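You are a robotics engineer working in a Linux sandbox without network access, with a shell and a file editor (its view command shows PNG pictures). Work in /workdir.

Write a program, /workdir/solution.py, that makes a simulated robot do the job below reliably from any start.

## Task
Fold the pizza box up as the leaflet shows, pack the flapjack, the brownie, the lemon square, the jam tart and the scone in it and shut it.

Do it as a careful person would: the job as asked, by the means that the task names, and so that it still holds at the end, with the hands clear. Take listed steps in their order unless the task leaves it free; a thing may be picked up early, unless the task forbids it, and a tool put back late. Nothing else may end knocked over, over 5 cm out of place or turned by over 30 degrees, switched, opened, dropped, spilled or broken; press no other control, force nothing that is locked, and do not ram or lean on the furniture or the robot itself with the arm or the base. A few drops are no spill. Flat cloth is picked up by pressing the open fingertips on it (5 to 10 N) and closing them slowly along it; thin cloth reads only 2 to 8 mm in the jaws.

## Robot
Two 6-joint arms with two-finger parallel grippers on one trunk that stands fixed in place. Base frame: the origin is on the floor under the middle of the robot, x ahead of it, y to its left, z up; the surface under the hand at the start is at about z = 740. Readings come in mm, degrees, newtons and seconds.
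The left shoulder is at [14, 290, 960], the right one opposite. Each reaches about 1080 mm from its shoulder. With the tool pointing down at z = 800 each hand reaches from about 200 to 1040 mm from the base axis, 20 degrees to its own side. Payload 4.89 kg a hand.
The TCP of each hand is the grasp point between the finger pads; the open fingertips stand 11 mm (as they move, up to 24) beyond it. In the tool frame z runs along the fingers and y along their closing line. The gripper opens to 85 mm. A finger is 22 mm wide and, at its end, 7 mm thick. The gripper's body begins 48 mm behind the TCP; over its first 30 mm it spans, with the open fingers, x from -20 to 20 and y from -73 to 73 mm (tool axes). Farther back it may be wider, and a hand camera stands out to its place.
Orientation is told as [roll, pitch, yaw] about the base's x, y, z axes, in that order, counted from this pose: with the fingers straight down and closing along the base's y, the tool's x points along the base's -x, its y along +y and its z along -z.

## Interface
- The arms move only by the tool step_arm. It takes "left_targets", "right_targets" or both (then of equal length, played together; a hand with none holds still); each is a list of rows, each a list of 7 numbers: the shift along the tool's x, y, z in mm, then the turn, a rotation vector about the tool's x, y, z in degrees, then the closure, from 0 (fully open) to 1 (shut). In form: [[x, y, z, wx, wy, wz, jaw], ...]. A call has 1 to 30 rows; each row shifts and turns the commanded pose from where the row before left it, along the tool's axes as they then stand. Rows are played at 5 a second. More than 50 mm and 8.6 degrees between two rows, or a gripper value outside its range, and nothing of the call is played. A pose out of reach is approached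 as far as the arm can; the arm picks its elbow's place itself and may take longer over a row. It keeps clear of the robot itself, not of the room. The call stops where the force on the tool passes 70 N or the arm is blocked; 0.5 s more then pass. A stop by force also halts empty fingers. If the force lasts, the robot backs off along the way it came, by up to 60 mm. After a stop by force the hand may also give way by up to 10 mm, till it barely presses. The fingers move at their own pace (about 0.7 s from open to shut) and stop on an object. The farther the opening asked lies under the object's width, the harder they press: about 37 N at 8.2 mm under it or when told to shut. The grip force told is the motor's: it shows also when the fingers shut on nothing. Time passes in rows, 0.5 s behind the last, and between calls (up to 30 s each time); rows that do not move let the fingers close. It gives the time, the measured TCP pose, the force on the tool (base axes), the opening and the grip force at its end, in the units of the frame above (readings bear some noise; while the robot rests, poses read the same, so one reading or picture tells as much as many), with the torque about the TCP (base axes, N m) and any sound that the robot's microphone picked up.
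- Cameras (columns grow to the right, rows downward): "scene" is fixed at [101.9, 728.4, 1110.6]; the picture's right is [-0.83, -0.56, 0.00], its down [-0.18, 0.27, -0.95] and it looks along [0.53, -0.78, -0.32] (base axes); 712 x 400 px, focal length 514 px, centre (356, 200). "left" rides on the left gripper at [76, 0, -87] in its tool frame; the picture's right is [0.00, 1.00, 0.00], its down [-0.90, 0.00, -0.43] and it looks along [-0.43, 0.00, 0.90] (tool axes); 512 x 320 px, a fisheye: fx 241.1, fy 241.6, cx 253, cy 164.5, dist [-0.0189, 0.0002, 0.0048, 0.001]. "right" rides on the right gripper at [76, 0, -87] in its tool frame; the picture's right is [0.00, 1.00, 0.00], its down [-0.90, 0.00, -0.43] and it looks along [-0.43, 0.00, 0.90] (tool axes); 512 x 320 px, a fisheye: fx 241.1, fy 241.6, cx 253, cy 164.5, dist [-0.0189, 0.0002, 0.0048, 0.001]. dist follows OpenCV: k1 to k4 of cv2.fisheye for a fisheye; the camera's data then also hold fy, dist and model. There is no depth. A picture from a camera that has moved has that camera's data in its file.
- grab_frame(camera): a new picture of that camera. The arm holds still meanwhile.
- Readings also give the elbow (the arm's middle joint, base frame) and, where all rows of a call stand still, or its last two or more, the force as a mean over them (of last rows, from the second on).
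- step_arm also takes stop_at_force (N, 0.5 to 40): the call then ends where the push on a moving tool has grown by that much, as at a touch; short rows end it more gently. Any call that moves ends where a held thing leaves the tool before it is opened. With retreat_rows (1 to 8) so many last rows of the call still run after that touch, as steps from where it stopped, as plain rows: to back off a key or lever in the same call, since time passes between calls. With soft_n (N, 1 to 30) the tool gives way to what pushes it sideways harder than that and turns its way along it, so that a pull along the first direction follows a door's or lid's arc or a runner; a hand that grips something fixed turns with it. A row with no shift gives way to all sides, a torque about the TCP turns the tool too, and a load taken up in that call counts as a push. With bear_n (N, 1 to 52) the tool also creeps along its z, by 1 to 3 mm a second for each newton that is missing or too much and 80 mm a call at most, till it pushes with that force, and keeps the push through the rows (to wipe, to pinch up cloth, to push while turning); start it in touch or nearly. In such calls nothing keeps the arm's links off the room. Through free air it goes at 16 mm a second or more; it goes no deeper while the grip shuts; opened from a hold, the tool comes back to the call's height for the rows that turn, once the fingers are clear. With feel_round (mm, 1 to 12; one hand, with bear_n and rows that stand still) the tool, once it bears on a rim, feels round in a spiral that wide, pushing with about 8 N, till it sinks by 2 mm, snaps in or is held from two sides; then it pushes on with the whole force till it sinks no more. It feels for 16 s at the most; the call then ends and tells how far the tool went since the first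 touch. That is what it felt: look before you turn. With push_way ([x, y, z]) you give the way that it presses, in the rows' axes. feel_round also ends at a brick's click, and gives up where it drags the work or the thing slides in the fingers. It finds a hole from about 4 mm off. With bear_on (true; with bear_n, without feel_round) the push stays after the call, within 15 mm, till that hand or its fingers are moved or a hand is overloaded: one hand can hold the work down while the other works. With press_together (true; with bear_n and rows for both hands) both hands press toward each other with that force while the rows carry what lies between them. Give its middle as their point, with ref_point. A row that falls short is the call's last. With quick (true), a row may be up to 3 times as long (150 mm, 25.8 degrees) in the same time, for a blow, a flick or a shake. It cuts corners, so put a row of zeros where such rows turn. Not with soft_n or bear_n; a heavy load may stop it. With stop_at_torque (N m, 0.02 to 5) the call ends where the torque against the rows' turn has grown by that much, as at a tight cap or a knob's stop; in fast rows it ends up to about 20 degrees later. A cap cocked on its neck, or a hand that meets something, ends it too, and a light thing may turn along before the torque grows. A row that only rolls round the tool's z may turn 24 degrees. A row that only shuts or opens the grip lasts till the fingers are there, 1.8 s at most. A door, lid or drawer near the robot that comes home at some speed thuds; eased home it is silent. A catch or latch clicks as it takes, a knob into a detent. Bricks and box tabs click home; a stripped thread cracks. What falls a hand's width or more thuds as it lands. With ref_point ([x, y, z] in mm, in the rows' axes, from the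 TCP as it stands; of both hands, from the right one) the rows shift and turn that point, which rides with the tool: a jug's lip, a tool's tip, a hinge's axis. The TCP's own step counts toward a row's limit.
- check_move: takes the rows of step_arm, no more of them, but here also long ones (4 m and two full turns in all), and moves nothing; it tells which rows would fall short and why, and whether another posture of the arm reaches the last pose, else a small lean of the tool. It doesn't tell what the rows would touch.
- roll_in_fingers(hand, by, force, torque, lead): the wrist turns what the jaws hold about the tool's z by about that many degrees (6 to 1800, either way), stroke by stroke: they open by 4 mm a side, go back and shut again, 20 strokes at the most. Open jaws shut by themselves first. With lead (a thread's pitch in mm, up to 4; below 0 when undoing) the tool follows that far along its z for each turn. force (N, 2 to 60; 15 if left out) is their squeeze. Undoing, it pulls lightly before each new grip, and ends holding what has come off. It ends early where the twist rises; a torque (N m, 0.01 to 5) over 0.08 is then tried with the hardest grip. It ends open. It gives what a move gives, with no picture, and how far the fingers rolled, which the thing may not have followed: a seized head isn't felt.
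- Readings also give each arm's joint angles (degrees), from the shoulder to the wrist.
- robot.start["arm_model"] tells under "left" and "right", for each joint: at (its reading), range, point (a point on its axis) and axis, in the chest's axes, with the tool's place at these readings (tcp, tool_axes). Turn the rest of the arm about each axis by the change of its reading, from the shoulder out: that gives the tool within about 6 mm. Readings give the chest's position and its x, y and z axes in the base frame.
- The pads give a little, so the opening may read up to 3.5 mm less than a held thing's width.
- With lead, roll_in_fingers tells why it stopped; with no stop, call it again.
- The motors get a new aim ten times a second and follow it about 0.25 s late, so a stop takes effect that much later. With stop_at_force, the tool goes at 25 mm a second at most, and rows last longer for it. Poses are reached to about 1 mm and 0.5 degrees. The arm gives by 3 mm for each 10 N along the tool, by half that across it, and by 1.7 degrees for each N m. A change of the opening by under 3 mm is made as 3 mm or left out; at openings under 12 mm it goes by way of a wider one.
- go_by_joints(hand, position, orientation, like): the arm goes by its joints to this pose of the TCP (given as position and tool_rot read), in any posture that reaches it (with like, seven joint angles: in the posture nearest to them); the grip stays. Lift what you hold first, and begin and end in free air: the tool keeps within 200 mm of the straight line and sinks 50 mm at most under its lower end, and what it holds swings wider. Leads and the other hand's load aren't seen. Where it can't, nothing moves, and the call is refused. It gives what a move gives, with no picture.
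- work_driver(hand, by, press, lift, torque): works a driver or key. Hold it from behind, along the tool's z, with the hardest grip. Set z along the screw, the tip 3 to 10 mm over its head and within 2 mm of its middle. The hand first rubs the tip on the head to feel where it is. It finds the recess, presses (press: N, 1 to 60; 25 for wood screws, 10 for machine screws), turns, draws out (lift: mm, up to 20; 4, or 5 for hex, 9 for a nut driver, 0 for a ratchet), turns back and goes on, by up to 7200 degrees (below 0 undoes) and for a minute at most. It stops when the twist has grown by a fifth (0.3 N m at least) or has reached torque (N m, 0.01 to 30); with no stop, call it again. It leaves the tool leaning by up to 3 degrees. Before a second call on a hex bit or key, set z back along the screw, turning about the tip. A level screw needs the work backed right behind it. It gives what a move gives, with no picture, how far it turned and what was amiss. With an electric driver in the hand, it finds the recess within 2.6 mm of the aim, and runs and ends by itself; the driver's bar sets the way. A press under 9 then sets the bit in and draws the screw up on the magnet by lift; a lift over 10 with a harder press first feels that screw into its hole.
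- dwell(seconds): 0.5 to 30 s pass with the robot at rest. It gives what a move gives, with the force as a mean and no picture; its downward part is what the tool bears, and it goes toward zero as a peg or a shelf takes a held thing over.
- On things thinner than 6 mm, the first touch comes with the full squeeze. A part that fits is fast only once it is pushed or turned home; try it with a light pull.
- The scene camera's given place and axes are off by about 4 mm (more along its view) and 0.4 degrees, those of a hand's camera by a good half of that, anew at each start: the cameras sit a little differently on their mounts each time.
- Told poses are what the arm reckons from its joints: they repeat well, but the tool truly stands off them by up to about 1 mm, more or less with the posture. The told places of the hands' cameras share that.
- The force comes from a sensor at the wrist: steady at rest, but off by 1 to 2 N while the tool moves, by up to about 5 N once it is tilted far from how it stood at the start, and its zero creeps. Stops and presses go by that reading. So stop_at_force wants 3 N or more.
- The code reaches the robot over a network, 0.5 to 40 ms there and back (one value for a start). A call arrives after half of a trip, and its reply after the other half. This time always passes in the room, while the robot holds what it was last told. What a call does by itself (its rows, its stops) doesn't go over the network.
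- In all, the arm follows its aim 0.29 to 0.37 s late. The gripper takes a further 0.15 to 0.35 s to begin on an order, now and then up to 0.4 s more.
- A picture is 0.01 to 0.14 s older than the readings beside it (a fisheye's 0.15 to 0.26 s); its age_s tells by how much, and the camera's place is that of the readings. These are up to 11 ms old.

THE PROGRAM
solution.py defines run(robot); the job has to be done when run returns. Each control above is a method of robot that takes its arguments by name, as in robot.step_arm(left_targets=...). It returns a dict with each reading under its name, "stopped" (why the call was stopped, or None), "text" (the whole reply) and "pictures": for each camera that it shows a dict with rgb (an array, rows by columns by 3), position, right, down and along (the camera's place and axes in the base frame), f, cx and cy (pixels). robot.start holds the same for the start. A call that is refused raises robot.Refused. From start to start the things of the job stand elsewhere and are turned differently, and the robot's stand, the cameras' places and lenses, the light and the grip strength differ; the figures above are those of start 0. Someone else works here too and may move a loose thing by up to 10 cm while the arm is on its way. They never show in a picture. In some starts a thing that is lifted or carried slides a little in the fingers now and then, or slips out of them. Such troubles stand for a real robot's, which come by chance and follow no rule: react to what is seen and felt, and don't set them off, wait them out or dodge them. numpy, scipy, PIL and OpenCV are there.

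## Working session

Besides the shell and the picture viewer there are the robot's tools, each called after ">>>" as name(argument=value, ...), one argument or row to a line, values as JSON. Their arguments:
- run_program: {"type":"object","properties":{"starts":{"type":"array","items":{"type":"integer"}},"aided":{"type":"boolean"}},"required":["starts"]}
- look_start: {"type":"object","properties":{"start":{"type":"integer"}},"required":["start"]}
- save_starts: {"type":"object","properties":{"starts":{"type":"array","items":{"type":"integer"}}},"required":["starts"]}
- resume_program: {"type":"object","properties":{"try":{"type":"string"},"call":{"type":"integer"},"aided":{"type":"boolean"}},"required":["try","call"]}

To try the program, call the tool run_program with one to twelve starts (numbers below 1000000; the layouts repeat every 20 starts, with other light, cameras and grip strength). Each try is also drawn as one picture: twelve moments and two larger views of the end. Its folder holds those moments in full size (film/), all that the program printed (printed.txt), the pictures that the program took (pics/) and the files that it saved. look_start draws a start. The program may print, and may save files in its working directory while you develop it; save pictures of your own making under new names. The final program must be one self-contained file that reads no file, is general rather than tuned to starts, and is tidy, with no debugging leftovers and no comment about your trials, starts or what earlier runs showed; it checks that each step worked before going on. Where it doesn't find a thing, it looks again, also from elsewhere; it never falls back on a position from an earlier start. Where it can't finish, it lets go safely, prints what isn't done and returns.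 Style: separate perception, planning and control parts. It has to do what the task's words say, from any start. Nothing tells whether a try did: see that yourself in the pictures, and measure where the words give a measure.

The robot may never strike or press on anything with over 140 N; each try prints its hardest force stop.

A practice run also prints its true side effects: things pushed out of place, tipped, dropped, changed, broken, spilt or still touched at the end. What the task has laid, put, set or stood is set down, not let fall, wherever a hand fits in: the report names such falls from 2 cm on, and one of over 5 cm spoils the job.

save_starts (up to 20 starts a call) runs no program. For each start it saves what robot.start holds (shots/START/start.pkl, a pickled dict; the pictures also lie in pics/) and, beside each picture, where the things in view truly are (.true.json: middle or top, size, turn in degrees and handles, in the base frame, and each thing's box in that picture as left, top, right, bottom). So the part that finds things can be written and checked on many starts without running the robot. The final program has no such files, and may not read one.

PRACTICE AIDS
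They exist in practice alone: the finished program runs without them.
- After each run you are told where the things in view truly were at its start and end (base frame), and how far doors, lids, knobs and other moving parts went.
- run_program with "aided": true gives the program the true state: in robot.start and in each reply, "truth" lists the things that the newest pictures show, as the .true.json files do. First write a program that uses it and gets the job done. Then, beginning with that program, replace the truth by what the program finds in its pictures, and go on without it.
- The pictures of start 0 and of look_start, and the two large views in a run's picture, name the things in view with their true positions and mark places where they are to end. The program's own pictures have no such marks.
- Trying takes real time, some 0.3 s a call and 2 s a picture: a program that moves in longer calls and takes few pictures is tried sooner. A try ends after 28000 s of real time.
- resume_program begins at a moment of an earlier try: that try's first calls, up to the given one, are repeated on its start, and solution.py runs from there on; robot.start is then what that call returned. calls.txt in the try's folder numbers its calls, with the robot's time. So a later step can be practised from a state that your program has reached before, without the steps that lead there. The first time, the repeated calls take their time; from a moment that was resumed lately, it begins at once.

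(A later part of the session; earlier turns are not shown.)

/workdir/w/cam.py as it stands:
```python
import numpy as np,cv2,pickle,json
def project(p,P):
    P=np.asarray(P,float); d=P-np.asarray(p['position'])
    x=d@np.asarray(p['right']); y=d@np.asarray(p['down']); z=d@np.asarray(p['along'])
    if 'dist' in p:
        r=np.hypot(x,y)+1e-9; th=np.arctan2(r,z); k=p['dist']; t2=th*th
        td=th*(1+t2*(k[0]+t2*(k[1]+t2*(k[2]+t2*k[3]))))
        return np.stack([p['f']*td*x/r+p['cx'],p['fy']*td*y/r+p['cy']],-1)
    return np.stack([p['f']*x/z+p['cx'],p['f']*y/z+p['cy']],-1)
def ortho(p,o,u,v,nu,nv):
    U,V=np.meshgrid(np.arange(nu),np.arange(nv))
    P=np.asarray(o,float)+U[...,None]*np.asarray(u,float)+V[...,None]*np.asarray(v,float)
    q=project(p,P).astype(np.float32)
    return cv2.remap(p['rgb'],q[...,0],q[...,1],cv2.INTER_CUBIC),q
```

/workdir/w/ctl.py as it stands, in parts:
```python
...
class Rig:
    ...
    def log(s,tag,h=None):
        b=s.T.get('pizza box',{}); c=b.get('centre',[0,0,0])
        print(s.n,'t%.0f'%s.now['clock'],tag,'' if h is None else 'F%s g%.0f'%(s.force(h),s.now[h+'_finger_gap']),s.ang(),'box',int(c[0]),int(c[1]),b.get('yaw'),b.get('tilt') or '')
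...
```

```bash
cd /workdir/w && for f in e1 e2 e3 e5 e10 e11 e13 e14 e15 e16 d1; do echo "#### $f"; cat $f.py; done
```

```text
#### e1
LEAN=40
def stage(t): print('==',t)
def side_wall(rig,h,s,y1,y2,yaw):
    box=rig.truebox(); cr=Crease((s*86.5,0),s*X,48.5); R=cr.tool(yaw)
    rig.move(h,box.pose(cr.finger(55,70,y1,R)))
    pry(rig,box,h,cr,y1,R,19,40); rig.log('rest')
    box=rig.truebox()
    P=box.poses(sweep_path(cr,y2,R,15,156))
    rig.move(h,box.pose(cr.finger(52,5,y2,R)),*P[:5]); rig.log('sweep',h)
    rig.move(h,*P[5:],*[P[-1]]*5); rig.log('peak %.1f %.1f'%felt(rig,box,h,cr),h)
    rig.move(h,*P[::-2][1:4],box.pose(cr.finger(25,45,y2,R)),box.pose(cr.finger(25,80,y2,R))); rig.log('rest')
def run(robot):
    rig=Rig(robot)
    try: work(rig)
    except Trouble as e: print('TROUBLE',e); rig.log('end')
def work(rig):
    box=rig.truebox()
    stage('far side')
    RH=facing(0,0,-40); LH=facing(0,0,35)
    rig.move_both({'left':[box.pose(at_tip([93,60,150],facing(-90),OPEN))],'right':[box.pose(at_tip([-30,-120,200],facing(0,0,-30),0)),box.pose(at_tip([-30,-15,60],RH,0))]})
    pin(rig,box,'right',(-30,-15),RH)
    side_wall(rig,'left',1,0,45,-90)
    stage('near side')
    unpin(rig,'right',80); box=rig.truebox()
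    rig.move_both({'left':[box.pose(at_tip([25,15,80],LH,0))],'right':[box.pose(at_tip([-93,-80,100],facing(0,0,-30),OPEN)),box.pose(at_tip([-93,-40,80],facing(90,-4),OPEN))]})
    pin(rig,box,'left',(25,15),LH)
    side_wall(rig,'right',-1,0,-45,90)
    stage('near front ear')
    box=rig.truebox(); sw,pinch=ear_path(-1,1,facing(-90,0,-LEAN)); sw=box.poses(sw)
    unpin(rig,'left',20); LH=facing(-110,10,20)
    rig.move('left',box.pose(at_tip([30,15,30],LH,0))); pin(rig,box,'left',(30,15),LH,25)
    rig.move('right',box.pose(at_tip([-140,0,90],facing(0,0,-10),42)),sw[0].shifted(z=50),sw[0])
    for q in sw[1:]: rig.move('right',q,step=10); rig.log('ear','right')
    for g in (25,14,8): rig.move('right',box.pose(pinch(g)),box.pose(pinch(g))); rig.log('pinch','right')
    rig.move('right',box.pose(pinch(60)),box.pose(pinch(60)),box.pose(pinch(60)).shifted(z=50)); rig.log('rest')
    rig.shot('scene')
#### e2
def stage(t): print('==',t)
def run(robot):
    rig=Rig(robot)
    try: work(rig)
    except Trouble as e: print('TROUBLE',e); rig.log('end')
def ear(rig,h,side,end,R):
    box=rig.truebox(); sw,pinch=ear_path(side,end,R); sw=box.poses(sw)
    rig.move(h,sw[0].shifted(z=50),sw[0]); f0=rig.force(h); rig.log('start',h)
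    for q in sw[1:]: rig.move(h,q,step=10); rig.log('ear',h)
    for g in (25,14,8): rig.move(h,box.pose(pinch(g)),box.pose(pinch(g))); rig.log('pinch',h)
    rig.move(h,box.pose(pinch(8)).shifted(gap=50),box.pose(pinch(8)).shifted(gap=50),box.pose(pinch(8)).shifted(z=55,gap=50)); rig.log('rest')
def work(rig):
    box=rig.truebox(); rig.aim['left'].gap=0; rig.aim['right'].gap=OPEN
    RH=facing(0,0,-40)
    unpin(rig,'left',80)
    rig.move_both({'left':[box.pose(at_tip([120,124,90],facing(-90),44))],'right':[box.pose(at_tip([0,-15,70],RH,0))]})
    pin(rig,box,'right',(0,-15),RH)
    stage('far front ear'); ear(rig,'left',1,1,facing(-90))
    stage('near front ear'); ear(rig,'left',-1,1,facing(-90,20))
    rig.shot('scene')
#### e3
def stage(t): print('==',t)
def run(robot):
    rig=Rig(robot)
    try: work(rig)
    except Trouble as e: print('TROUBLE',e); rig.log('end')
def work(rig):
    box=rig.truebox(); rig.aim['right'].gap=0; rig.aim['left'].gap=OPEN; h='left'
    e=lambda a: np.array([cosd(a),sind(a)])
    def G(wall,curl,gap,back=0):
        y,z=np.array([91.5,1.4])+54.5*e(wall)+(27+back)*e(wall+curl)
        return box.pose(at_tip([0,y,z],facing(0,0,90-wall-curl),gap))
    rig.move(h,rig.aim[h].shifted(z=35),G(0,84,30,35),G(0,84,30,35),G(0,84,30)); rig.move(h,G(0,84,0),G(0,84,0)); rig.log('grip',h)
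    rig.move(h,*[G(a,84-a/5,0) for a in range(8,33,8)]); rig.log('lift',h)
    rig.move(h,*[G(a,84-a/5,0) for a in range(40,57,8)]); rig.log('lift',h)
    rig.move(h,G(40,80,0),G(26,82,0),G(26,82,40),G(26,82,40),G(26,82,40),G(26,82,40,32)); rig.log('rest',h)
    F=lambda y,z,lean,g=OPEN: box.pose(at_tip([0,y,z],facing(0,0,lean),g,Y))
    rig.move(h,F(165,95,10),F(165,40,30),F(150,8,30))
    rig.move(h,F(130,9,30),F(122,18,30),F(114,27,33)); rig.log('raise',h)
    rig.move(h,F(104,34,36),F(94,38,40)); rig.log('raise',h)
    rig.move(h,F(94,38,40,46),F(94,38,40,46)); rig.log('straddle',h)
    rig.shot('scene'); rig.shot('right'); rig.shot('left'); rig.log('seen')
    for z,lean,g in [(38,30,46),(38,20,42),(38,10,38),(38,0,34),(32,0,30),(27,0,24),(24,0,17),(24,0,10)]:
        rig.move(h,F(94,z,lean,g),F(94,z,lean,g),spin=5); rig.log('roll %d %d %d'%(z,lean,g),h)
    rig.shot('scene'); rig.shot('right'); rig.shot('left'); rig.log('seen')
#### e5
def stage(t): print('==',t)
def run(robot):
    rig=Rig(robot)
    try: work(rig)
    except Trouble as e: print('TROUBLE',e); rig.log('end')
def ear(rig,h,side,end,R):
    box=rig.truebox(); sw,pinch=ear_path(side,end,R,x0=86.5); sw=box.poses(sw)
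    rig.move(h,sw[0].shifted(z=50),sw[0]); rig.log('start',h)
    rig.move(h,*sw[1:5],step=10); rig.log('ear',h)
    rig.move(h,*sw[5:],step=10); rig.log('ear',h)
    rig.move(h,*[box.pose(pinch(6))]*6); rig.log('pinch',h)
    rig.move(h,*[box.pose(pinch(6)).shifted(gap=70)]*3,box.pose(pinch(6)).shifted(z=55,gap=70)); rig.log('rest')
def work(rig):
    box=rig.truebox(); rig.aim['right'].gap=0; rig.aim['left'].gap=50
    stage('back ears')
    C=lambda z,g: box.pose(at_tip([0,88,z],facing(0),g))
    rig.move('right',box.pose(at_tip([50,-100,120],facing(0,0,-20),44)),box.pose(at_tip([90,-125,90],facing(90),44)))
    rig.move('left',C(10,40),C(10,40),C(8,0),C(8,0),C(8,0),C(-3,0)); rig.bear('left',30); rig.log('hold','left')
    ear(rig,'right',1,-1,facing(90))
    ear(rig,'right',-1,-1,facing(90))
    rig.shot('scene'); rig.shot('right'); rig.shot('left'); rig.log('seen')
#### e10
def stage(t): print('==',t)
def run(robot):
    rig=Rig(robot)
    try: work(rig)
    except Trouble as e: print('TROUBLE',e); rig.log('end')
def work(rig):
    box=rig.truebox(); rig.aim['right'].gap=0; rig.aim['left'].gap=0; h='right'
    e=lambda a: np.array([-cosd(a),sind(a)])
    RH=facing(0,0,-40); LH=facing(0,0,55)
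    T=lambda y,z: box.pose(at_tip([0,y,z],RH,0))
    O=lambda a,r=140,up=6: T(*(np.array([-91.5,49.9])+r*e(a)+up*e(a-90)))
    L=lambda y,z: box.pose(at_tip([0,y,z],LH,0))
    rig.move('left',L(100,75),L(88,72),L(80,72),L(80,72)); rig.log('guide','left')
    for b in (167,171): rig.move(h,O(b),O(b)); rig.log('over %d'%b,h)
    rig.move('left',L(100,75),L(160,110)); rig.log('away','left')
    for b in (175,179,182,185,188): rig.move(h,O(b),O(b)); rig.log('over %d'%b,h)
    rig.shot('scene'); rig.shot('right'); rig.shot('left'); rig.log('seen')
    for b in (182,178,174,166,155): rig.move(h,O(b),O(b)); rig.log('back %d'%b,h)
    rig.shot('scene'); rig.shot('right'); rig.shot('left'); rig.log('seen')
#### e11
def stage(t): print('==',t)
def run(robot):
    rig=Rig(robot)
    try: work(rig)
    except Trouble as e: print('TROUBLE',e); rig.log('end')
def work(rig):
    box=rig.truebox(); rig.aim['right'].gap=70; rig.aim['left'].gap=0; h='right'
    stage('near wing')
    LH=facing(0,0,35)
    rig.sync('left'); rig.move('left',rig.aim['left'].shifted(z=9,gap=40),rig.aim['left'].shifted(z=9,gap=40),rig.aim['left'].shifted(z=90,gap=40))
    rig.move_both({'left':[box.pose(at_tip([35,-215,80],LH,0))],'right':[box.pose(at_tip([-90,-230,90],facing(90),OPEN))]})
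    pin(rig,box,'left',(35,-215),LH)
    fold_panel(rig,h,Crease((-82,0),-X,41.5),-215,-262,90,95,1)
    stage('far wing')
    unpin(rig,'left',30); box=rig.truebox()
    rig.move(h,box.pose(at_tip([0,-300,100],facing(90),OPEN)))
    rig.move_both({'left':[box.pose(at_tip([-35,-215,30],LH,0))],'right':[box.pose(at_tip([90,-290,90],facing(90),OPEN))]})
    pin(rig,box,'left',(-35,-215),LH)
    fold_panel(rig,h,Crease((82,0),X,41.5),-215,-262,90,180)
    stage('flap')
    unpin(rig,'left',30); box=rig.truebox()
    rig.move_both({'left':[box.pose(at_tip([10,-200,30],LH,0))],'right':[box.pose(at_tip([0,-315,90],facing(0),OPEN))]})
    pin(rig,box,'left',(10,-200),LH)
    fold_panel(rig,h,Crease((0,-313),-Y,41.5),10,-48,0,180)
    stage('lid')
    unpin(rig,'left',70); box=rig.truebox(); LH=facing(0,0,45)
    q=box.pose(at_tip([0,87,52],LH,0)); rig.move('left',q.shifted(z=30),q.shifted(z=8),q.shifted(z=2),q.shifted(z=-3)); rig.bear('left',30); rig.log('hold','left')
    e=lambda a: np.array([-cosd(a),sind(a)])
    def G(a,gap,up=0):
        y,z=np.array([-91.5,1.4])+(221.5-min(a,20)/13)*e(a)+(12+up)*e(1.1*a+93)
        return box.pose(at_tip([0,y,z],facing(0,0,3+1.1*a+min(a,15)/5),gap))
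    rig.move(h,G(0,40,40),G(0,40),G(0,0),G(0,0),G(0,0)); rig.log('grip',h)
    rig.move(h,*[G(a,0) for a in range(5,56,5)],G(55,0),G(55,0)); rig.log('lift',h)
    rig.move(h,*[G(a,0) for a in range(50,14,-7)],*[G(15,40)]*3,G(15,40,50)); rig.log('rest',h)
    RH=facing(0,0,-40)
    T=lambda y,z: box.pose(at_tip([0,y,z],RH,0))
    F=lambda a: T(*(np.array([-91.5,1.4])+203*e(a)))
    rig.move(h,T(-340,140),T(-340,25),F(7),*[F(a) for a in range(14,103,8)],*[F(102)]*8); rig.log('up',h)
    rig.move(h,*[F(a) for a in range(90,19,-10)],T(-330,80)); rig.log('rest',h)
    stage('close')
    T=lambda y,z: box.pose(at_tip([-30,y,z],facing(90,0,-45),OPEN,X))
    F=lambda a: T(*(np.array([-91.5,1.4])+200*e(a)))
    rig.move(h,T(-330,90),*[F(a) for a in range(24,97,8)]); rig.log('up',h)
    V=lambda *a,**k: box.pose(astride(*a,**k))
    rig.move(h,V(80,OPEN,10,28),V(72,OPEN,25,15),V(68,OPEN,30,10)); rig.log('astride',h)
    rig.shot('scene'); rig.shot('right'); rig.shot('left'); rig.log('seen')
    for g in (72,62,55): rig.move(h,*[V(68,g,30,10)]*2); rig.log('squeeze',h)
    for phi in (58,48,38,30): rig.move(h,V(phi+4,55,30,10),V(phi,55,30,10)); rig.log('down %d'%phi,h)
    rig.move(h,*[V(30,80,30,10)]*3); rig.log('open',h)
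    rig.shot('scene'); rig.shot('right'); rig.shot('left'); rig.log('seen')
    for phi in (34,38,42): rig.move(h,*[V(phi,80,30,10)]*3); rig.log('back %d'%phi,h)
#### e13
def stage(t): print('==',t)
def run(robot):
    rig=Rig(robot)
    try: work(rig)
    except Trouble as e: print('TROUBLE',e); rig.log('end')
def work(rig):
    box=rig.truebox(); rig.aim['right'].gap=OPEN; rig.aim['left'].gap=0; h='right'; LH=facing(0,0,35)
    stage('lid')
    unpin(rig,'left',80); box=rig.truebox(); LH=facing(0,0,40)
    q=box.pose(at_tip([0,83,53],LH,0)); rig.move('left',q.shifted(z=30),q.shifted(z=14),q.shifted(z=7),q.shifted(z=2),q.shifted(z=-2),q.shifted(z=-6)); rig.bear('left',35); rig.log('hold','left')
    e=lambda a: np.array([-cosd(a),sind(a)])
    def G(a,gap,up=0):
        y,z=np.array([-91.5,1.4])+(221.5-min(a,20)/13)*e(a)+(12+up)*e(1.1*a+102)
        return box.pose(at_tip([0,y,z],facing(0,0,12+1.1*a+min(a,15)/5),gap))
    rig.move(h,G(0,40,40),G(0,40),G(0,0),G(0,0),G(0,0)); rig.log('grip',h)
    rig.move(h,*[G(a,0) for a in range(5,56,5)],G(55,0),G(55,0)); rig.log('lift',h)
    rig.move(h,*[G(a,0) for a in range(50,14,-7)],*[G(15,40)]*3,G(15,40,50)); rig.log('rest',h)
    RH=facing(0,0,-40)
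    T=lambda y,z: box.pose(at_tip([0,y,z],RH,0))
    F=lambda a: T(*(np.array([-91.5,1.4])+203*e(a)))
    O=lambda a,r=152: T(*(np.array([-91.5,49.9])+r*e(a)+8*e(a-90)))
    P=[*[F(a) for a in range(14,95,8)],O(105),O(115),O(125),O(130)]
    rig.move(h,T(-340,140),T(-340,25),F(7),*P,*[P[-1]]*10); rig.log('up',h)
    rig.shot('scene'); rig.shot('right'); rig.shot('left'); rig.log('seen')
    rig.move(h,*P[::-1][:-2],T(-330,120)); rig.log('rest',h)
    unpin(rig,'left',20)
    rig.move_both({'left':[box.pose(at_tip([0,120,130],LH,0)),box.pose(at_tip([0,170,250],facing(0,0,20),0))],'right':[box.pose(at_tip([0,-480,230],facing(0,25),OPEN))]})
    rig.shot('scene'); rig.shot('right'); rig.shot('left'); rig.log('seen')
    stage('cakes')
    for name,sq in (('flapjack',0),('brownie',1),('lemon square',2),('jam tart',3),('scone',4.5)):
        t=rig.T[name]; w=t['size'][0]; yaw=(t['yaw']+90+90)%180-90; R=facing(yaw); c=np.array([*t['centre'][:2],747.])
        q=at_tip(c,R,w); g=lambda gap,z=0:Pose(q.p+[0,0,z],R,gap)
        rig.move(h,g(w+12,70),g(w+12,20),g(w+12),g(w+5),g(w+5),g(w+5))
        rig.move(h,*[g(w-sq)]*5); print(name,'ask',w-sq,'gap',rig.now['right_finger_gap'],'grip',rig.now['right_grip_force'],rig.force(h))
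        rig.move(h,g(w-sq,5),g(w-sq,15),*[g(w-sq,15)]*4); print('   lifted',rig.now['right_finger_gap'],rig.now['right_grip_force'],rig.force(h),rig.T[name])
        rig.move(h,g(w-sq,5),g(w-sq),g(w-sq),*[g(w+12)]*3,g(w+12,70))
#### e14
def stage(t): print('==',t)
def run(robot):
    rig=Rig(robot)
    try: work(rig)
    except Trouble as e: print('TROUBLE',e); rig.log('end')
def pack(rig):
    h='right'; box=rig.truebox()
    for name,xy,yaw2 in (('flapjack',(0,-3),90),('brownie',(47,29),0),('lemon square',(-47,29),0),('jam tart',(47,-35),0),('scone',(-47,-35),0)):
        t=rig.T[name]; w=t['size'][0]; yaw=(t['yaw']+90+90)%180-90; R=facing(yaw); c=np.array([*t['centre'][:2],747.]); s=w-4.5
        q=at_tip(c,R,w); g=lambda gap,z=0:Pose(q.p+[0,0,z],R,gap)
        rig.move(h,g(w+12,250),g(w+12,60),g(w+12,25),g(w+12,10),g(w+12),g(w+12),*[g(s)]*4)
        d=box.pose(at_tip([*xy,6.],facing(yaw2),w)); D=lambda gap,z=0:Pose(d.p+[0,0,z],d.R,gap)
        rig.move(h,g(s,15),g(s,250),D(s,250),D(s,60),D(s,25),D(s,10),D(s,3),D(s),D(s)); print(name,rig.now['right_finger_gap'],rig.now['right_grip_force'],rig.force(h))
        rig.move(h,*[D(w+5)]*3,D(w+5,25),D(w+5,250)); print(box.local(rig.T[name]['centre']),rig.T[name]['yaw'])
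    rig.shot('scene'); rig.shot('right'); rig.shot('left'); rig.log('seen')
RR=facing(0,-17,-20); RL=facing(0,17,0)
def close(rig):
    box=rig.truebox()
    def P(side,R,wall,lid,x,s=135,n=22): return box.pose(Pose(np.array([side*x,*on_lid(wall,lid,s,n)])-R@[side*11,0,tip_length(0)],R,0))
    def both(path,z=0,**k): rig.move_both({'left':[P(1,RL,*p).shifted(z=z) for p in path],'right':[P(-1,RR,*p).shifted(z=z) for p in path]},**k)
    w,l=rig.T['back wall']['now'],rig.T['lid']['now']
    rig.move('right',box.pose(at_tip([-130,-200,250],RR,0)))
    both([(w,l,128)],110); both([(w,l,128,135,18)]); rig.log('beside')
    for x in (105,92,82,76): both([(w,l,x,135,18)]*2); rig.log('squeeze %d %s'%(x,rig.force('left')),'right')
    rig.shot('scene'); rig.shot('right'); rig.shot('left'); rig.log('seen')
    last=(w,l)
    for p in [(50,20),(65,26),(80,33),(88,42),(88,55),(86,66),(85,76),(85,83)]:
        both([(*((np.array(last)+p)/2),74),(*p,74)],step=12); last=p; rig.log('to %d %d %s'%(*p,rig.force('left')),'right')
    rig.shot('scene'); rig.shot('right'); rig.shot('left'); rig.log('seen')
    both([(*last,84),(*last,100),(*last,100)]); rig.log('free'); both([(*last,100)]*15); rig.log('wait')
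    rig.shot('scene'); rig.shot('right'); rig.shot('left'); rig.log('seen')
def work(rig):
    rig.aim['left'].gap=0; rig.aim['right'].gap=OPEN
    stage('pack'); pack(rig); stage('close'); close(rig)
#### e15
def stage(t): print('==',t)
def run(robot):
    rig=Rig(robot)
    try: work(rig)
    except Trouble as e: print('TROUBLE',e); rig.log('end')
def work(rig):
    rig.aim['left'].gap=0; rig.aim['right'].gap=0
    box=Frame(455,203,740,2); stage('close')
    def P(side,wall,lid,x,n=22,s=122):
        R=facing(0,np.interp(x,[78,95],[15,7])*side,np.interp(wall+lid,[73,98,120,165],[5,18,10,-20] if side<0 else [10,35,35,0]))
        return box.pose(Pose(np.array([side*x,*on_lid(wall,lid,s,n)])-R@[side*11,0,tip_length(0)],R,0))
    def both(path,z=0,**k): rig.move_both({'left':[P(1,*p).shifted(z=z) for p in path],'right':[P(-1,*p).shifted(z=z) for p in path]},**k)
    w,l=45,28
    rig.move('right',box.pose(at_tip([-140,-260,230],facing(0,-7,0),0)))
    both([(w,l,135,8)],60); both([(w,l,128,8)]); rig.log('beside')
    for x in (102,90,77): both([(w,l,x,np.interp(x,[82,108],[22,8]))]*2,step=12); rig.log('squeeze')
    last=(w,l)
    for p in [(w+2,l+10),(50,48),(60,50),(73,52),(83,55),(90,60),(92,69),(92,77)]:
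        both([(*((np.array(last)+p)/2),77),(*p,77)],step=12); last=p; rig.log('to %d %d %s %s'%(*p,rig.force('left'),rig.now['left_wrist_torque']),'right')
        box.o[1]=rig.truebox().o[1]
    rig.shot('scene'); rig.shot('right'); rig.shot('left'); rig.log('seen')
    both([(*last,84),(*last,100),(*last,100)]); rig.log('free'); both([(*last,100)]*15); rig.log('wait')
    rig.shot('scene'); rig.shot('right'); rig.shot('left'); rig.log('seen')
#### e16
def stage(t): print('==',t)
def run(robot):
    rig=Rig(robot)
    try: work(rig)
    except Trouble as e: print('TROUBLE',e); rig.log('end')
def work(rig):
    rig.aim['left'].gap=0; rig.aim['right'].gap=0
    box=Frame(456,198,740,3); stage('press'); h='left'
    rig.move_both({'left':[rig.aim['left'].shifted(z=70)],'right':[rig.aim['right'].shifted(x=-10,z=70),rig.aim['right'].shifted(x=-20,y=-200,z=150)]})
    T=lambda l: box.pose(at_tip([0,*on_lid(90.5,l,135,-1.4)],facing(0),0))
    rig.move(h,T(70).shifted(z=25),T(70))
    for l in (76,80,85,88,90,92): rig.move(h,T(l),T(l),step=5); rig.log('press %d'%l,h)
    rig.move(h,T(92).shifted(z=20)); rig.log('free')
    rig.move(h,box.pose(at_tip([0,100,200],facing(0,20),0)))
    rig.now=rig.robot.dwell(seconds=20)
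    rig.shot('scene'); rig.shot('right'); rig.shot('left'); rig.log('seen')
#### d1
import pickle
def stage(t): pass
def run(robot):
    rig=Rig(robot); rec=[]
    def shot(c,tag):
        p=rig.shot(c); rec.append((tag,c,p,dict(rig.T),{h:rig.pose(h).__dict__ for h in rig.aim}))
    for c in ('scene','left','right'): rec.append(('start',c,robot.start['pictures'][c],dict(rig.T),{}))
    box=rig.truebox()
    try:
        for (yl,pl),(yr,pr) in ((((0,15),(10,70,240)),((0,15),(10,-250,240))),(((-80,0),(20,40,150)),((80,0),(20,-230,150))),(((70,0,-10),(20,130,200)),((-70,0,10),(20,-330,200)))):
            rig.move_both({'left':[box.pose(at_tip(pl,facing(*yl),OPEN))],'right':[box.pose(at_tip(pr,facing(*yr),OPEN))]})
            shot('left','cal'); shot('right','cal')
        shot('scene','cal')
        h='right'; rig.move(h,box.pose(at_tip([30,-520,200],facing(0,15),OPEN))); shot(h,'tray')
        for name in ('lemon square','scone','flapjack'):
            t=rig.T[name]; w=t['size'][0]; yaw=(t['yaw']+180)%180-90; q=at_tip([*t['centre'][:2],747.],facing(yaw),w); q.gap=w+14
            rig.move(h,q.shifted(z=50)); shot(h,'hover '+name)
            if name=='lemon square': rig.move(h,q.shifted(z=15),q); shot(h,'down '+name); rig.move(h,q.shifted(z=50))
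    except Trouble as e: print('TROUBLE',e)
    pickle.dump(rec,open('rec.pkl','wb'))
```

```bash
cd /workdir/w && for f in kin fake c2 v3; do echo "#### $f"; cat $f.py; done; cat ../shots/14/pics/000_scene.true.json | head -c 5000
```

```text
#### kin
"""offline arm model: FK/IK + capsules (dev only)"""
import numpy as np, pickle
from scipy.spatial.transform import Rotation as Rot
def rodr(a,t):
    K=np.array([[0,-a[2],a[1]],[a[2],0,-a[0]],[-a[1],a[0],0]]); return np.eye(3)+np.sin(t)*K+(1-np.cos(t))*K@K
class Arm:
    def __init__(s,m,chest):
        idx=[0,1,3,4,5,6]
        s.q0=np.array(m['at'])[idx]; s.rng=np.array(m['range'])[idx]
        s.P=np.array(m['point'])[idx]+chest; s.A=np.array(m['axis'])[idx]; s.A/=np.linalg.norm(s.A,axis=1)[:,None]
        s.t=np.array(m['tcp'])+chest; s.R=Rot.from_matrix(np.array(m['tool_axes']).T).as_matrix(); s.q=s.q0.copy()
    def fk(s,q):
        R=np.eye(3); t=np.zeros(3); P=[];A=[]
        for i in range(6):
            p=R@s.P[i]+t; a=R@s.A[i]; P.append(p);A.append(a)
            M=rodr(a,np.radians(q[i]-s.q0[i])); R=M@R; t=M@(t-p)+p
        return R@s.t+t,R@s.R,np.array(P),np.array(A)
    def ik(s,p,R,q=None):
        q=(s.q if q is None else q).copy()
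        for it in range(40):
            t,Rc,P,A=s.fk(q)
            e=np.r_[p-t,200*Rot.from_matrix(R@Rc.T).as_rotvec()]
            if np.linalg.norm(e)<.2: break
            J=np.vstack([np.cross(A,t-P).T,200*A.T])
            d=np.degrees(J.T@np.linalg.solve(J@J.T+25*np.eye(6),e)); d*=min(1,12/np.abs(d).max())
            q=np.clip(q+d,s.rng[:,0],s.rng[:,1])
        return q,np.linalg.norm(e)
    def caps(s,q,gap):
        t,R,P,A=s.fk(q); x,y,z=R.T
        u=lambda v:v/np.linalg.norm(v)
        lat=u(P[1]-P[0]); a=u(P[4]-P[3]); W=t-242*z; b=u(W-P[4])
        L=24.3-(57.15-np.sqrt(57.15**2-(gap/2-6.7)**2))
        C={'base':(P[0]-[0,0,170],P[0]+[0,0,20],65),'sh':(P[1]-100*lat,P[1]+20*lat,60),'upper':(P[1],P[2]+131*lat,50),'elbow':(P[2]+20*lat,P[2]+140*lat,55),'fore':(P[2],P[3],38),
           'w1':(P[3]-20*a,P[3]+120*a,40),'w2':(P[4]-10*b,P[4]+110*b,40),'w3':(W-20*z,W+60*z,40),'body':(W+60*z,t-95*z,39),'cam':(t+76*x-100*z,t+40*x-110*z,26)}
        k=50+23*gap/85
        C['palm']=(t-62*z-(k-18)*y,t-62*z+(k-18)*y,21)
        for sg in (-1,1):
            C['link%d'%sg]=(t-55*z+sg*(k-18)*y,t+(L-50)*z+sg*(gap/2+10)*y,19)
            C['pad%d'%sg]=(t+(L-50)*z+sg*(gap/2+5)*y,t+(L-10)*z+sg*(gap/2+4)*y,10)
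        return C,W
def segd(a,b,c,d):
    u=b-a;v=d-c;w=a-c;A=u@u;B=u@v;C=v@v;D=u@w;E=v@w;den=A*C-B*B
    s=np.clip((B*E-C*D)/den,0,1) if den>1e-6 else 0.
    t=np.clip((B*s+E)/C,0,1); s=np.clip((B*t-D)/A,0,1)
    return np.linalg.norm(w+s*u-t*v)
def clear(CA,CB):
    best=(1e9,'')
    for n,(a,b,r) in CA.items():
        for m,(c,d,r2) in CB.items():
            if np.linalg.norm(a+b-c-d)/2-(np.linalg.norm(a-b)+np.linalg.norm(c-d))/2-r-r2>best[0]: continue
            v=segd(a,b,c,d)-r-r2
            if v<best[0]: best=(v,n+'/'+m)
    return best
def leaflet(C,box,foot=188,lean=20):
    best=(1e9,''); up=np.array([np.sin(np.radians(lean)),0,np.cos(np.radians(lean))]); o=np.array([box[0]+foot,box[1],740.])
    for n,(a,b,r) in C.items():
        Q=a+np.linspace(0,1,6)[:,None]*(b-a)-o
        S=np.clip(Q@up,0,285)[:,None]*up+np.clip(Q[:,1],-370,140)[:,None]*np.array([0,1,0])
        v=np.linalg.norm(Q-S,axis=1).min()-r
        if v<best[0]: best=(v,n)
    return best
#### fake
import numpy as np,pickle,json,glob,sys,io,contextlib
from scipy.spatial.transform import Rotation as Rot
from kin import *
R0=np.diag([-1.,1.,-1.])
class Fake:
    class Refused(Exception): pass
    def __init__(s,n):
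        d=pickle.load(open(f'/workdir/shots/{n}/start.pkl','rb')); s.d=d
        s.T={t['name']:t for f in glob.glob(f'/workdir/shots/{n}/pics/*.true.json') for t in json.load(open(f))['things']}
        s.box=s.T['pizza box']['centre']; s.arm={h:Arm(d['arm_model'][h],np.array(d['chest position'])) for h in ('left','right')}
        s.cmd={h:(np.array(d[h+'_position']),Rot.from_euler('xyz',d[h+'_tool_rot'],degrees=True).as_matrix()@R0) for h in s.arm}
        s.gap={h:85.3 for h in s.arm}; s.t=0; s.C={h:s.arm[h].caps(s.arm[h].q,85.3)[0] for h in s.arm}; s.start=s.reply(); s.tag='start'; s.W={}
    def reply(s):
        o={'stopped':None,'text':'clock','clock':s.t,'truth':list(s.T.values()),'pictures':s.d['pictures'],'arm_model':s.d['arm_model']}
        for h in s.arm:
            o[h+'_position']=list(s.cmd[h][0]); o[h+'_tool_rot']=list(Rot.from_matrix(s.cmd[h][1]@R0).as_euler('xyz',degrees=True)); o[h+'_finger_gap']=s.gap[h]; o[h+'_ft_force']=[0,0,0]
            q=s.arm[h].q; o[h+'_joint angles']=[q[0],q[1],0,*q[2:]]
        return o
    def note(s,k,v,w=''):
        k=(s.tag,k)
        if k not in s.W or v<s.W[k][0]: s.W[k]=(v,w)
    def grab_frame(s,camera): return s.reply()
    def dwell(s,seconds): s.t+=seconds; return s.reply()
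    def step_arm(s,left_targets=None,right_targets=None,**k):
        rows={h:r for h,r in (('left',left_targets),('right',right_targets)) if r}; lim=3 if k.get('quick') else 1
        for i in range(len(list(rows.values())[0])):
            for h,r in rows.items():
                p,R=s.cmd[h]; r=np.array(r[i]); assert np.linalg.norm(r[:3])<=50*lim and np.linalg.norm(r[3:6])<=8.6*lim
                s.cmd[h]=(p+R@r[:3],R@Rot.from_rotvec(r[3:6],degrees=True).as_matrix()); s.gap[h]=85.3*(1-r[6]); A=s.arm[h]
                A.q,e=A.ik(*s.cmd[h]); s.C[h],W=A.caps(A.q,s.gap[h]); s.note('ik',1.5-e,h)
                s.note('radius',np.linalg.norm((W-A.P[0])[:2])-280,h); s.note('elbow',A.q[2]-20,h); s.note('wrist',min(A.q[4],180-A.q[4])-15,h); s.note('j7',170-abs(A.q[5]),h)
                s.note('leaflet',*leaflet(s.C[h],s.box))
                s.note('table',*min((min(a[2],b[2])-r-740,n) for n,(a,b,r) in s.C[h].items() if n[:3] not in('pad','bas','lin')))
            s.note('arms',*clear(s.C['left'],s.C['right'])); s.t+=.2
        s.t+=.5
        return s.reply()
if __name__=='__main__':
    src=open('/workdir/solution.py').read(); ns={}; exec(src,ns)
    starts=[int(a) for a in sys.argv[1:]] or [0,1,4,7,9,14,17,18]; W={}
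    for n in starts:
        f=Fake(n); ns['stage']=lambda t,f=f:setattr(f,'tag',t)
        with contextlib.redirect_stdout(io.StringIO()): ns['run'](f)
        for k,v in f.W.items():
            if k not in W or v[0]<W[k][0]: W[k]=(*v,n)
    print('time',round(f.t))
    lim={'ik':0,'radius':0,'elbow':0,'wrist':0,'j7':0,'leaflet':10,'table':15,'arms':25}
    for tag in dict.fromkeys(k[0] for k in W):
        print(tag,'|',' | '.join('%s %.0f %s s%d'%(k[1],*v) for k,v in W.items() if k[0]==tag and v[0]<lim[k[1]]))
#### c2
import sys; sys.path.insert(0,'/workdir/w')
exec(open('/workdir/w/ctl.py').read()); exec(open('/workdir/w/fold.py').read())
from fake import *
def solve(f,h,q):
    A=f.arm[h]; p0,R0_=f.cmd[h]; w=Rot.from_matrix(R0_.T@q.R).as_rotvec(); j=A.q0.copy()
    for t in np.linspace(0,1,8)[1:]: j,e=A.ik(p0+(q.p-p0)*t,R0_@Rot.from_rotvec(w*t).as_matrix(),j)
    C,W=A.caps(j,q.gap); return C,np.linalg.norm((W-A.P[0])[:2]),e
def test(n,lr,ll,wall=45,lid=28,x=110,z=0,out=8,yr=0,yl=0,d=(0,0)):
    f=Fake(n); box=Rig(f).truebox(); box.o+=[*d,0]
    def P(side,lean,yaw):
        R=facing(yaw,out*side,lean); return box.pose(Pose(np.array([side*(x+11),*on_lid(wall,lid,122,15)])-R@[0,0,tip_length(0)],R,0)).shifted(z=z)
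    L,rl,e1=solve(f,'left',P(1,ll,yl)); R,rr,e2=solve(f,'right',P(-1,lr,yr))
    return '%4.0f%s%s%s'%(clear(L,R)[0],'r' if min(rl,rr)<280 else ' ','k' if max(e1,e2)>1 else ' ','L' if leaflet(L,box.o)[0]<10 else ' ')
if __name__=='__main__':
    print('calib',test(14,25,25,z=110,x=122,out=17,d=(10,3)))
    for lr in (0,10,20):
        for ll in (15,35): print(lr,ll,'|',*[test(n,lr,ll) for n in (0,1,2,3,4,9,14,15,17,18,19)],'|',*[test(n,lr,ll,x=78,out=15) for n in (1,9,18)])
    for wall,lid in ((73,48),(85,77)):
      for lr in (0,-10,-20):
        for ll in (0,20): print(wall,lr,ll,'|',*[test(n,lr,ll,wall,lid,78,0,15) for n in (0,1,2,3,4,9,14,15,17,18,19)])
#### v3
import cv2,glob,sys,numpy as np
# view last triples of pictures of a run: scene crop + right + left
d=sorted(glob.glob('/workdir/runs/%s*'%sys.argv[1]))[-1]; n=int(sys.argv[2]) if len(sys.argv)>2 else 1
f=sorted(glob.glob(d+'/pics/*.png'),key=lambda x:int(x.split('/')[-1].split('_')[0]))[-3*n:]
rows=[]
for k in range(n):
    ims=[cv2.imread(x) for x in f[3*k:3*k+3]]
    rows.append(np.hstack([cv2.resize(ims[0][165:325,210:466],(512,320),interpolation=cv2.INTER_CUBIC),*ims[1:]]))
cv2.imwrite('/workdir/w/t.png',np.vstack(rows))
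{"time_s": 0.0, "things": [{"name": "pizza box", "centre": [445.0, 200.0, 741.0], "size": [173.0, 183.0, 3.0], "yaw": -180.0, "tilt": 0, "foot_top_z": [740.0, 743.0], "box": [256, 252, 371, 301]}, {"name": "flapjack", "centre": [381.0, -394.0, 753.0], "size": [36.0, 50.0, 18.0], "yaw": 111.0, "tilt": 0, "foot_top_z": [744.0, 762.0], "box": [412, 190, 430, 199]}, {"name": "pizza box inside", "top": [445.0, 198.0, 743.0], "size": [146.0, 146.0], "yaw": -180.0}, {"name": "brownie", "centre": [395.0, -324.0, 754.0], "size": [42.0, 42.0, 20.0], "yaw": 117.0, "tilt": 0, "foot_top_z": [744.0, 764.0], "box": [401, 195, 418, 206]}, {"name": "lemon square", "centre": [463.0, -345.0, 754.0], "size": [40.0, 42.0, 20.0], "yaw": 123.0, "tilt": 0, "foot_top_z": [744.0, 763.0], "box": [380, 191, 397, 201]}, {"name": "jam tart", "centre": [478.0, -276.0, 753.0], "size": [46.0, 46.0, 19.0], "yaw": 129.0, "tilt": 0, "foot_top_z": [744.0, 763.0], "box": [368, 197, 385, 207]}, {"name": "scone", "centre": [546.0, -296.0, 754.0], "size": [45.0, 45.0, 20.0], "yaw": 135.0, "tilt": 0, "foot_top_z": [744.0, 764.0], "box": [349, 193, 364, 203]}, {"name": "box leaflet", "centre": [730.0, 49.0, 873.0], "size": [420.0, 193.0, 265.0], "yaw": -89.0, "tilt": 0, "foot_top_z": [740.0, 1005.0], "box": [145, 112, 307, 272]}, {"name": "pizza box left back ear", "centre": [555.0, 85.0, 741.0], "handles": [[546.0, 64.0, 741.0]], "moves": "turns", "axis": [-1.0, 0.0, 0.0], "pivot": [556.0, 112.0, 741.0], "now": 0.0, "shut_open": [90.0, 0.0], "box": [280, 242, 307, 252]}, {"name": "pizza box left side", "centre": [556.0, 200.0, 741.0], "moves": "turns", "axis": [0.0, -1.0, 0.0], "pivot": [531.0, 200.0, 741.0], "now": 0.0, "shut_open": [90.0, 0.0], "box": [235, 249, 297, 285]}, {"name": "pizza box back wall", "centre":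 [445.0, 84.0, 741.0], "moves": "turns", "axis": [-1.0, 0.0, 0.0], "pivot": [445.0, 108.0, 741.0], "now": -0.0, "shut_open": [90.0, 0.0], "box": [298, 244, 379, 263]}, {"name": "pizza box left lid wing", "centre": [546.0, -30.0, 741.0], "handles": [[559.0, -40.0, 741.0]], "moves": "turns", "axis": [0.0, -1.0, 0.0], "pivot": [527.0, -26.0, 741.0], "now": 0.0, "shut_open": [90.0, 0.0], "box": [303, 222, 336, 244]}, {"name": "cake tray", "centre": [450.0, -322.0, 746.0], "size": [150.0, 280.0, 12.0], "yaw": -59.0, "tilt": 0, "foot_top_z": [740.0, 752.0], "box": [340, 190, 445, 213]}, {"name": "pizza box lid", "centre": [445.0, -26.0, 741.0], "moves": "turns", "axis": [-1.0, 0.0, 0.0], "pivot": [445.0, 60.0, 741.0], "now": 0.0, "shut_open": [90.0, 0.0], "box": [310, 221, 399, 254]}, {"name": "pizza box left front ear", "centre": [555.0, 317.0, 741.0], "handles": [[546.0, 340.0, 741.0]], "moves": "turns", "axis": [1.0, 0.0, 0.0], "pivot": [556.0, 288.0, 741.0], "now": -0.0, "shut_open": [90.0, 0.0], "box": [223, 281, 255, 299]}, {"name": "pizza box right back ear", "centre": [335.0, 85.0, 741.0], "handles": [[339.0, 64.0, 741.0]], "moves": "turns", "axis": [-1.0, 0.0, 0.0], "pivot": [334.0, 112.0, 741.0], "now": 0.0, "shut_open": [90.0, 0.0], "box": [373, 254, 396, 266]}]}
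```

```bash
cd /workdir/w && cat > m.py <<'E'
import pickle,numpy as np,cv2,sys,glob
def mont(ims,n=3,name='/workdir/w/t.png'):
    ims=[cv2.resize(i,(512,320)) for i in ims]
    while len(ims)%n: ims.append(np.zeros_like(ims[0]))
    cv2.imwrite(name,np.vstack([np.hstack(ims[i:i+n]) for i in range(0,len(ims),n)])[...,::-1])
if __name__=='__main__':
    rec=pickle.load(open(glob.glob('/workdir/runs/058_start%s/rec.pkl'%sys.argv[1])[0],'rb'))
    print([(r[0],r[1]) for r in rec]); print({k:(v if k!='rgb' else v.shape) for k,v in rec[3][2].items()})
    mont([np.asarray(r[2]['rgb']) for r in rec],4)
E
python3 m.py 100
```

```text
[('start', 'scene'), ('start', 'left'), ('start', 'right'), ('cal', 'left'), ('cal', 'right'), ('cal', 'left'), ('cal', 'right'), ('cal', 'left'), ('cal', 'right'), ('cal', 'scene'), ('tray', 'right'), ('hover lemon square', 'right'), ('down lemon square', 'right'), ('hover scone', 'right'), ('hover flapjack', 'right')]
{'position': array([ 557.9,  269.2, 1094.5]), 'right': array([1.e-04, 1.e+00, 3.e-04]), 'down': array([ 9.828e-01, -1.000e-04,  1.850e-01]), 'along': array([ 1.850e-01,  3.000e-04, -9.828e-01]), 'f': 241.1, 'cx': 253.0, 'cy': 164.5, 'fy': 241.6, 'dist': array([-0.0189,  0.0002,  0.0048,  0.001 ]), 'model': 'fisheye', 'age_s': 0.25, 'rgb': (320, 512, 3)}
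```

View /workdir/w/t.png

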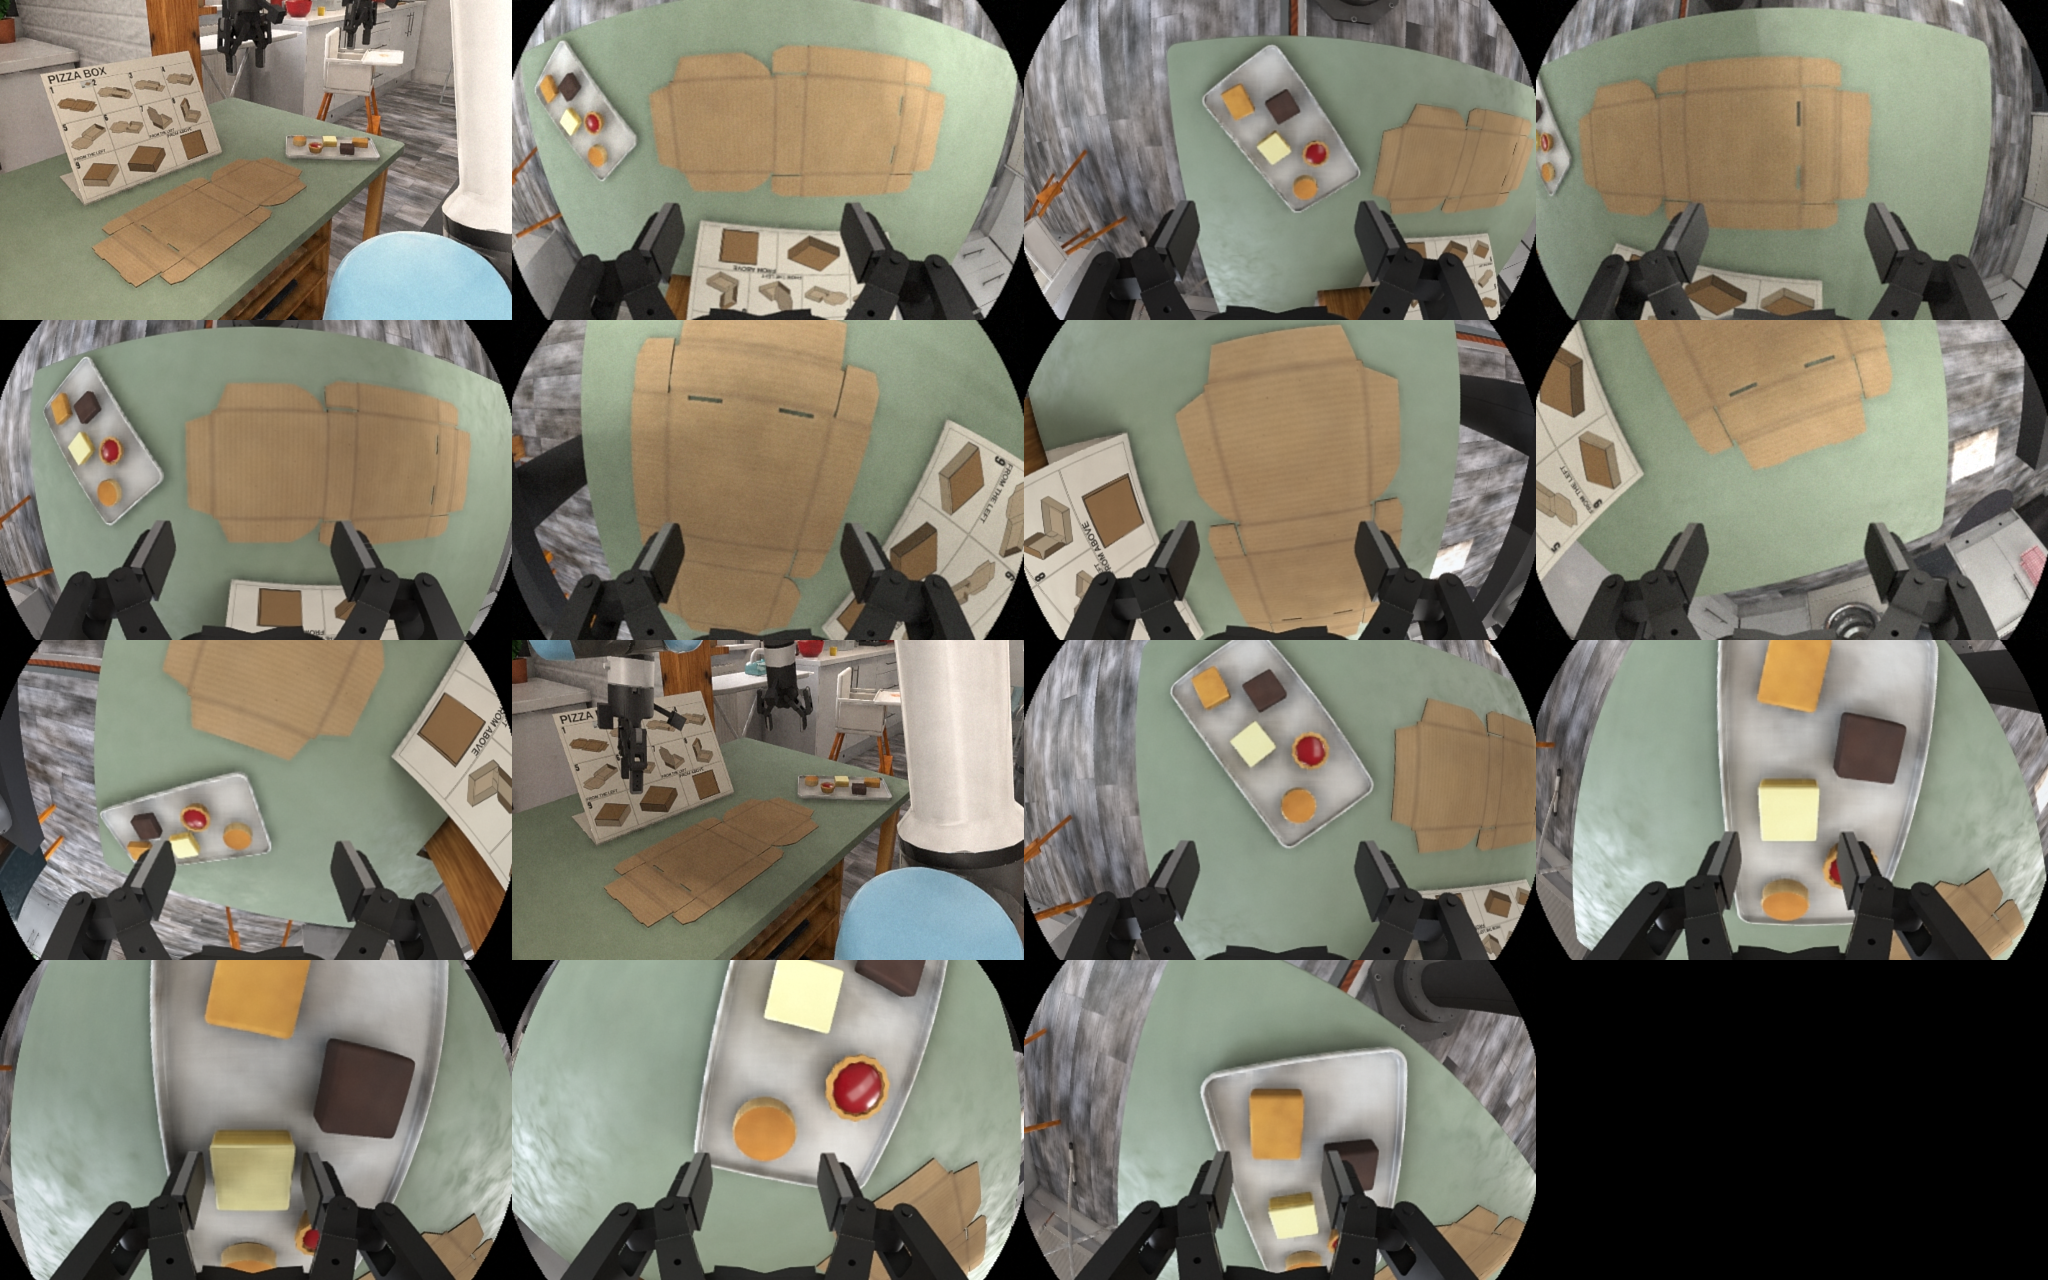

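```bash
cd /workdir/w && cat > a.py <<'E'
import pickle,numpy as np,glob,json
from cam import *
for f in sorted(glob.glob('/workdir/runs/058_*/rec.pkl')):
    rec=pickle.load(open(f,'rb')); first={}; mv=[]
    for tag,c,p,T,_ in rec:
        for k,t in T.items():
            if 'centre' in t:
                first.setdefault(k,t['centre'])
                if np.abs(np.array(first[k])-t['centre']).max()>1.5: mv.append((tag,k,t['centre'],first[k])); first[k]=t['centre']
    print(f[-16:-8],mv)
S={}
for n in range(20):
    d=pickle.load(open(f'/workdir/shots/{n}/start.pkl','rb'))
    T={t['name']:t for f in glob.glob(f'/workdir/shots/{n}/pics/*.true.json') for t in json.load(open(f))['things']}
    b=np.array(T['pizza box']['centre']); out=[]
    for c,p in d['pictures'].items():
        for nm,P in (('card',b+[0,-130,2]),('table',b+[-155,-130,-1]),('tray',np.array(T['cake tray']['centre']))):
            if nm=='tray':
                a=np.radians(T['cake tray']['yaw']); P=P+58*np.array([np.cos(a),np.sin(a),0])
            im,q=ortho(p,P-[4,4,0],[1,0,0],[0,1,0],9,9)
            if q.min()<0 or q[...,0].max()>p['rgb'].shape[1] or q[...,1].max()>p['rgb'].shape[0]: continue
            m=np.median(im.reshape(-1,3),0)+1
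            if m.max()>40: S.setdefault((c[0]=='s',nm),[]).append([np.log(m[0]/m[1]),np.log(m[2]/m[1]),m[1]/100])
    print(n,T['pizza box']['foot_top_z'],d['chest position'],end=';')
print()
np.set_printoptions(precision=2,suppress=True)
for k,v in S.items(): print(k,len(v),np.min(v,0),np.median(v,0),np.max(v,0))
E
python3 a.py; ls ../runs/050*/pics | tail -8; ls ../runs/050*/
```

```text
start100 []
start101 []
start104 []
start109 []
start110 []
start113 []
0 [740.0, 743.0] [0.0, -0.1, 960.1];1 [740.0, 743.0] [-0.0, 0.0, 960.0];2 [740.0, 743.0] [0.0, -0.1, 960.1];277_left.json
277_left.png
280_scene.json
280_scene.png
281_right.json
281_right.png
282_left.json
282_left.png
calls.txt
film
film.png
pics
printed.txt
solution.pyTraceback (most recent call last):
  File "/workdir/w/a.py", line 17, in <module>
    for nm,P in (('card',b+[0,-130,2]),('table',b+[-155,-130,-1]),('tray',np.array(T['cake tray']['centre']))):
                                                                                   ~^^^^^^^^^^^^^
KeyError: 'cake tray'
```

```bash
cd /workdir/w && sed -i "s/np.array(T\['cake tray'\]\['centre'\])/np.array(TR['centre'])/; s/T\['cake tray'\]\['yaw'\]/TR['yaw']/; s/    b=np.array(T\['pizza box'\]\['centre'\]); out=\[\]/    b=np.array(T['pizza box']['centre']); TR=T.get('cake tray') or T.get('tray') or {'centre':[0,0,0],'yaw':0}; print(sorted(k for k in T if 'pizza' not in k)) if 'cake tray' not in T else 0/; s/    print(n,T.*/    print(T['pizza box']['foot_top_z'][0],end=' ')/" a.py && python3 a.py | tail -n +7
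```

```text
740.0 740.0 740.0 ['box leaflet', 'brownie', 'flapjack', 'jam tart', 'lemon square', 'scone']
740.0 740.0 740.0 740.0 740.0 740.0 740.0 740.0 740.0 740.0 740.0 740.0 740.0 740.0 740.0 740.0 740.0 
(True, 'card') 20 [ 0.13 -0.39  0.89] [ 0.18 -0.27  1.26] [ 0.23 -0.19  1.39]
(True, 'table') 20 [-0.18 -0.21  1.12] [-0.1  -0.12  1.43] [-0.02 -0.05  1.7 ]
(True, 'tray') 19 [-0.09 -0.57  1.13] [ 0.02 -0.07  1.66] [0.33 0.08 2.56]
(False, 'card') 34 [ 0.08 -0.38  1.04] [ 0.18 -0.27  1.33] [ 0.25 -0.19  1.81]
(False, 'table') 15 [-0.13 -0.21  0.71] [-0.09 -0.11  1.54] [ 0.01 -0.05  1.89]
(False, 'tray') 34 [-0.07 -0.24  1.16] [ 0.01 -0.05  1.6 ] [0.1  0.07 2.52]
```

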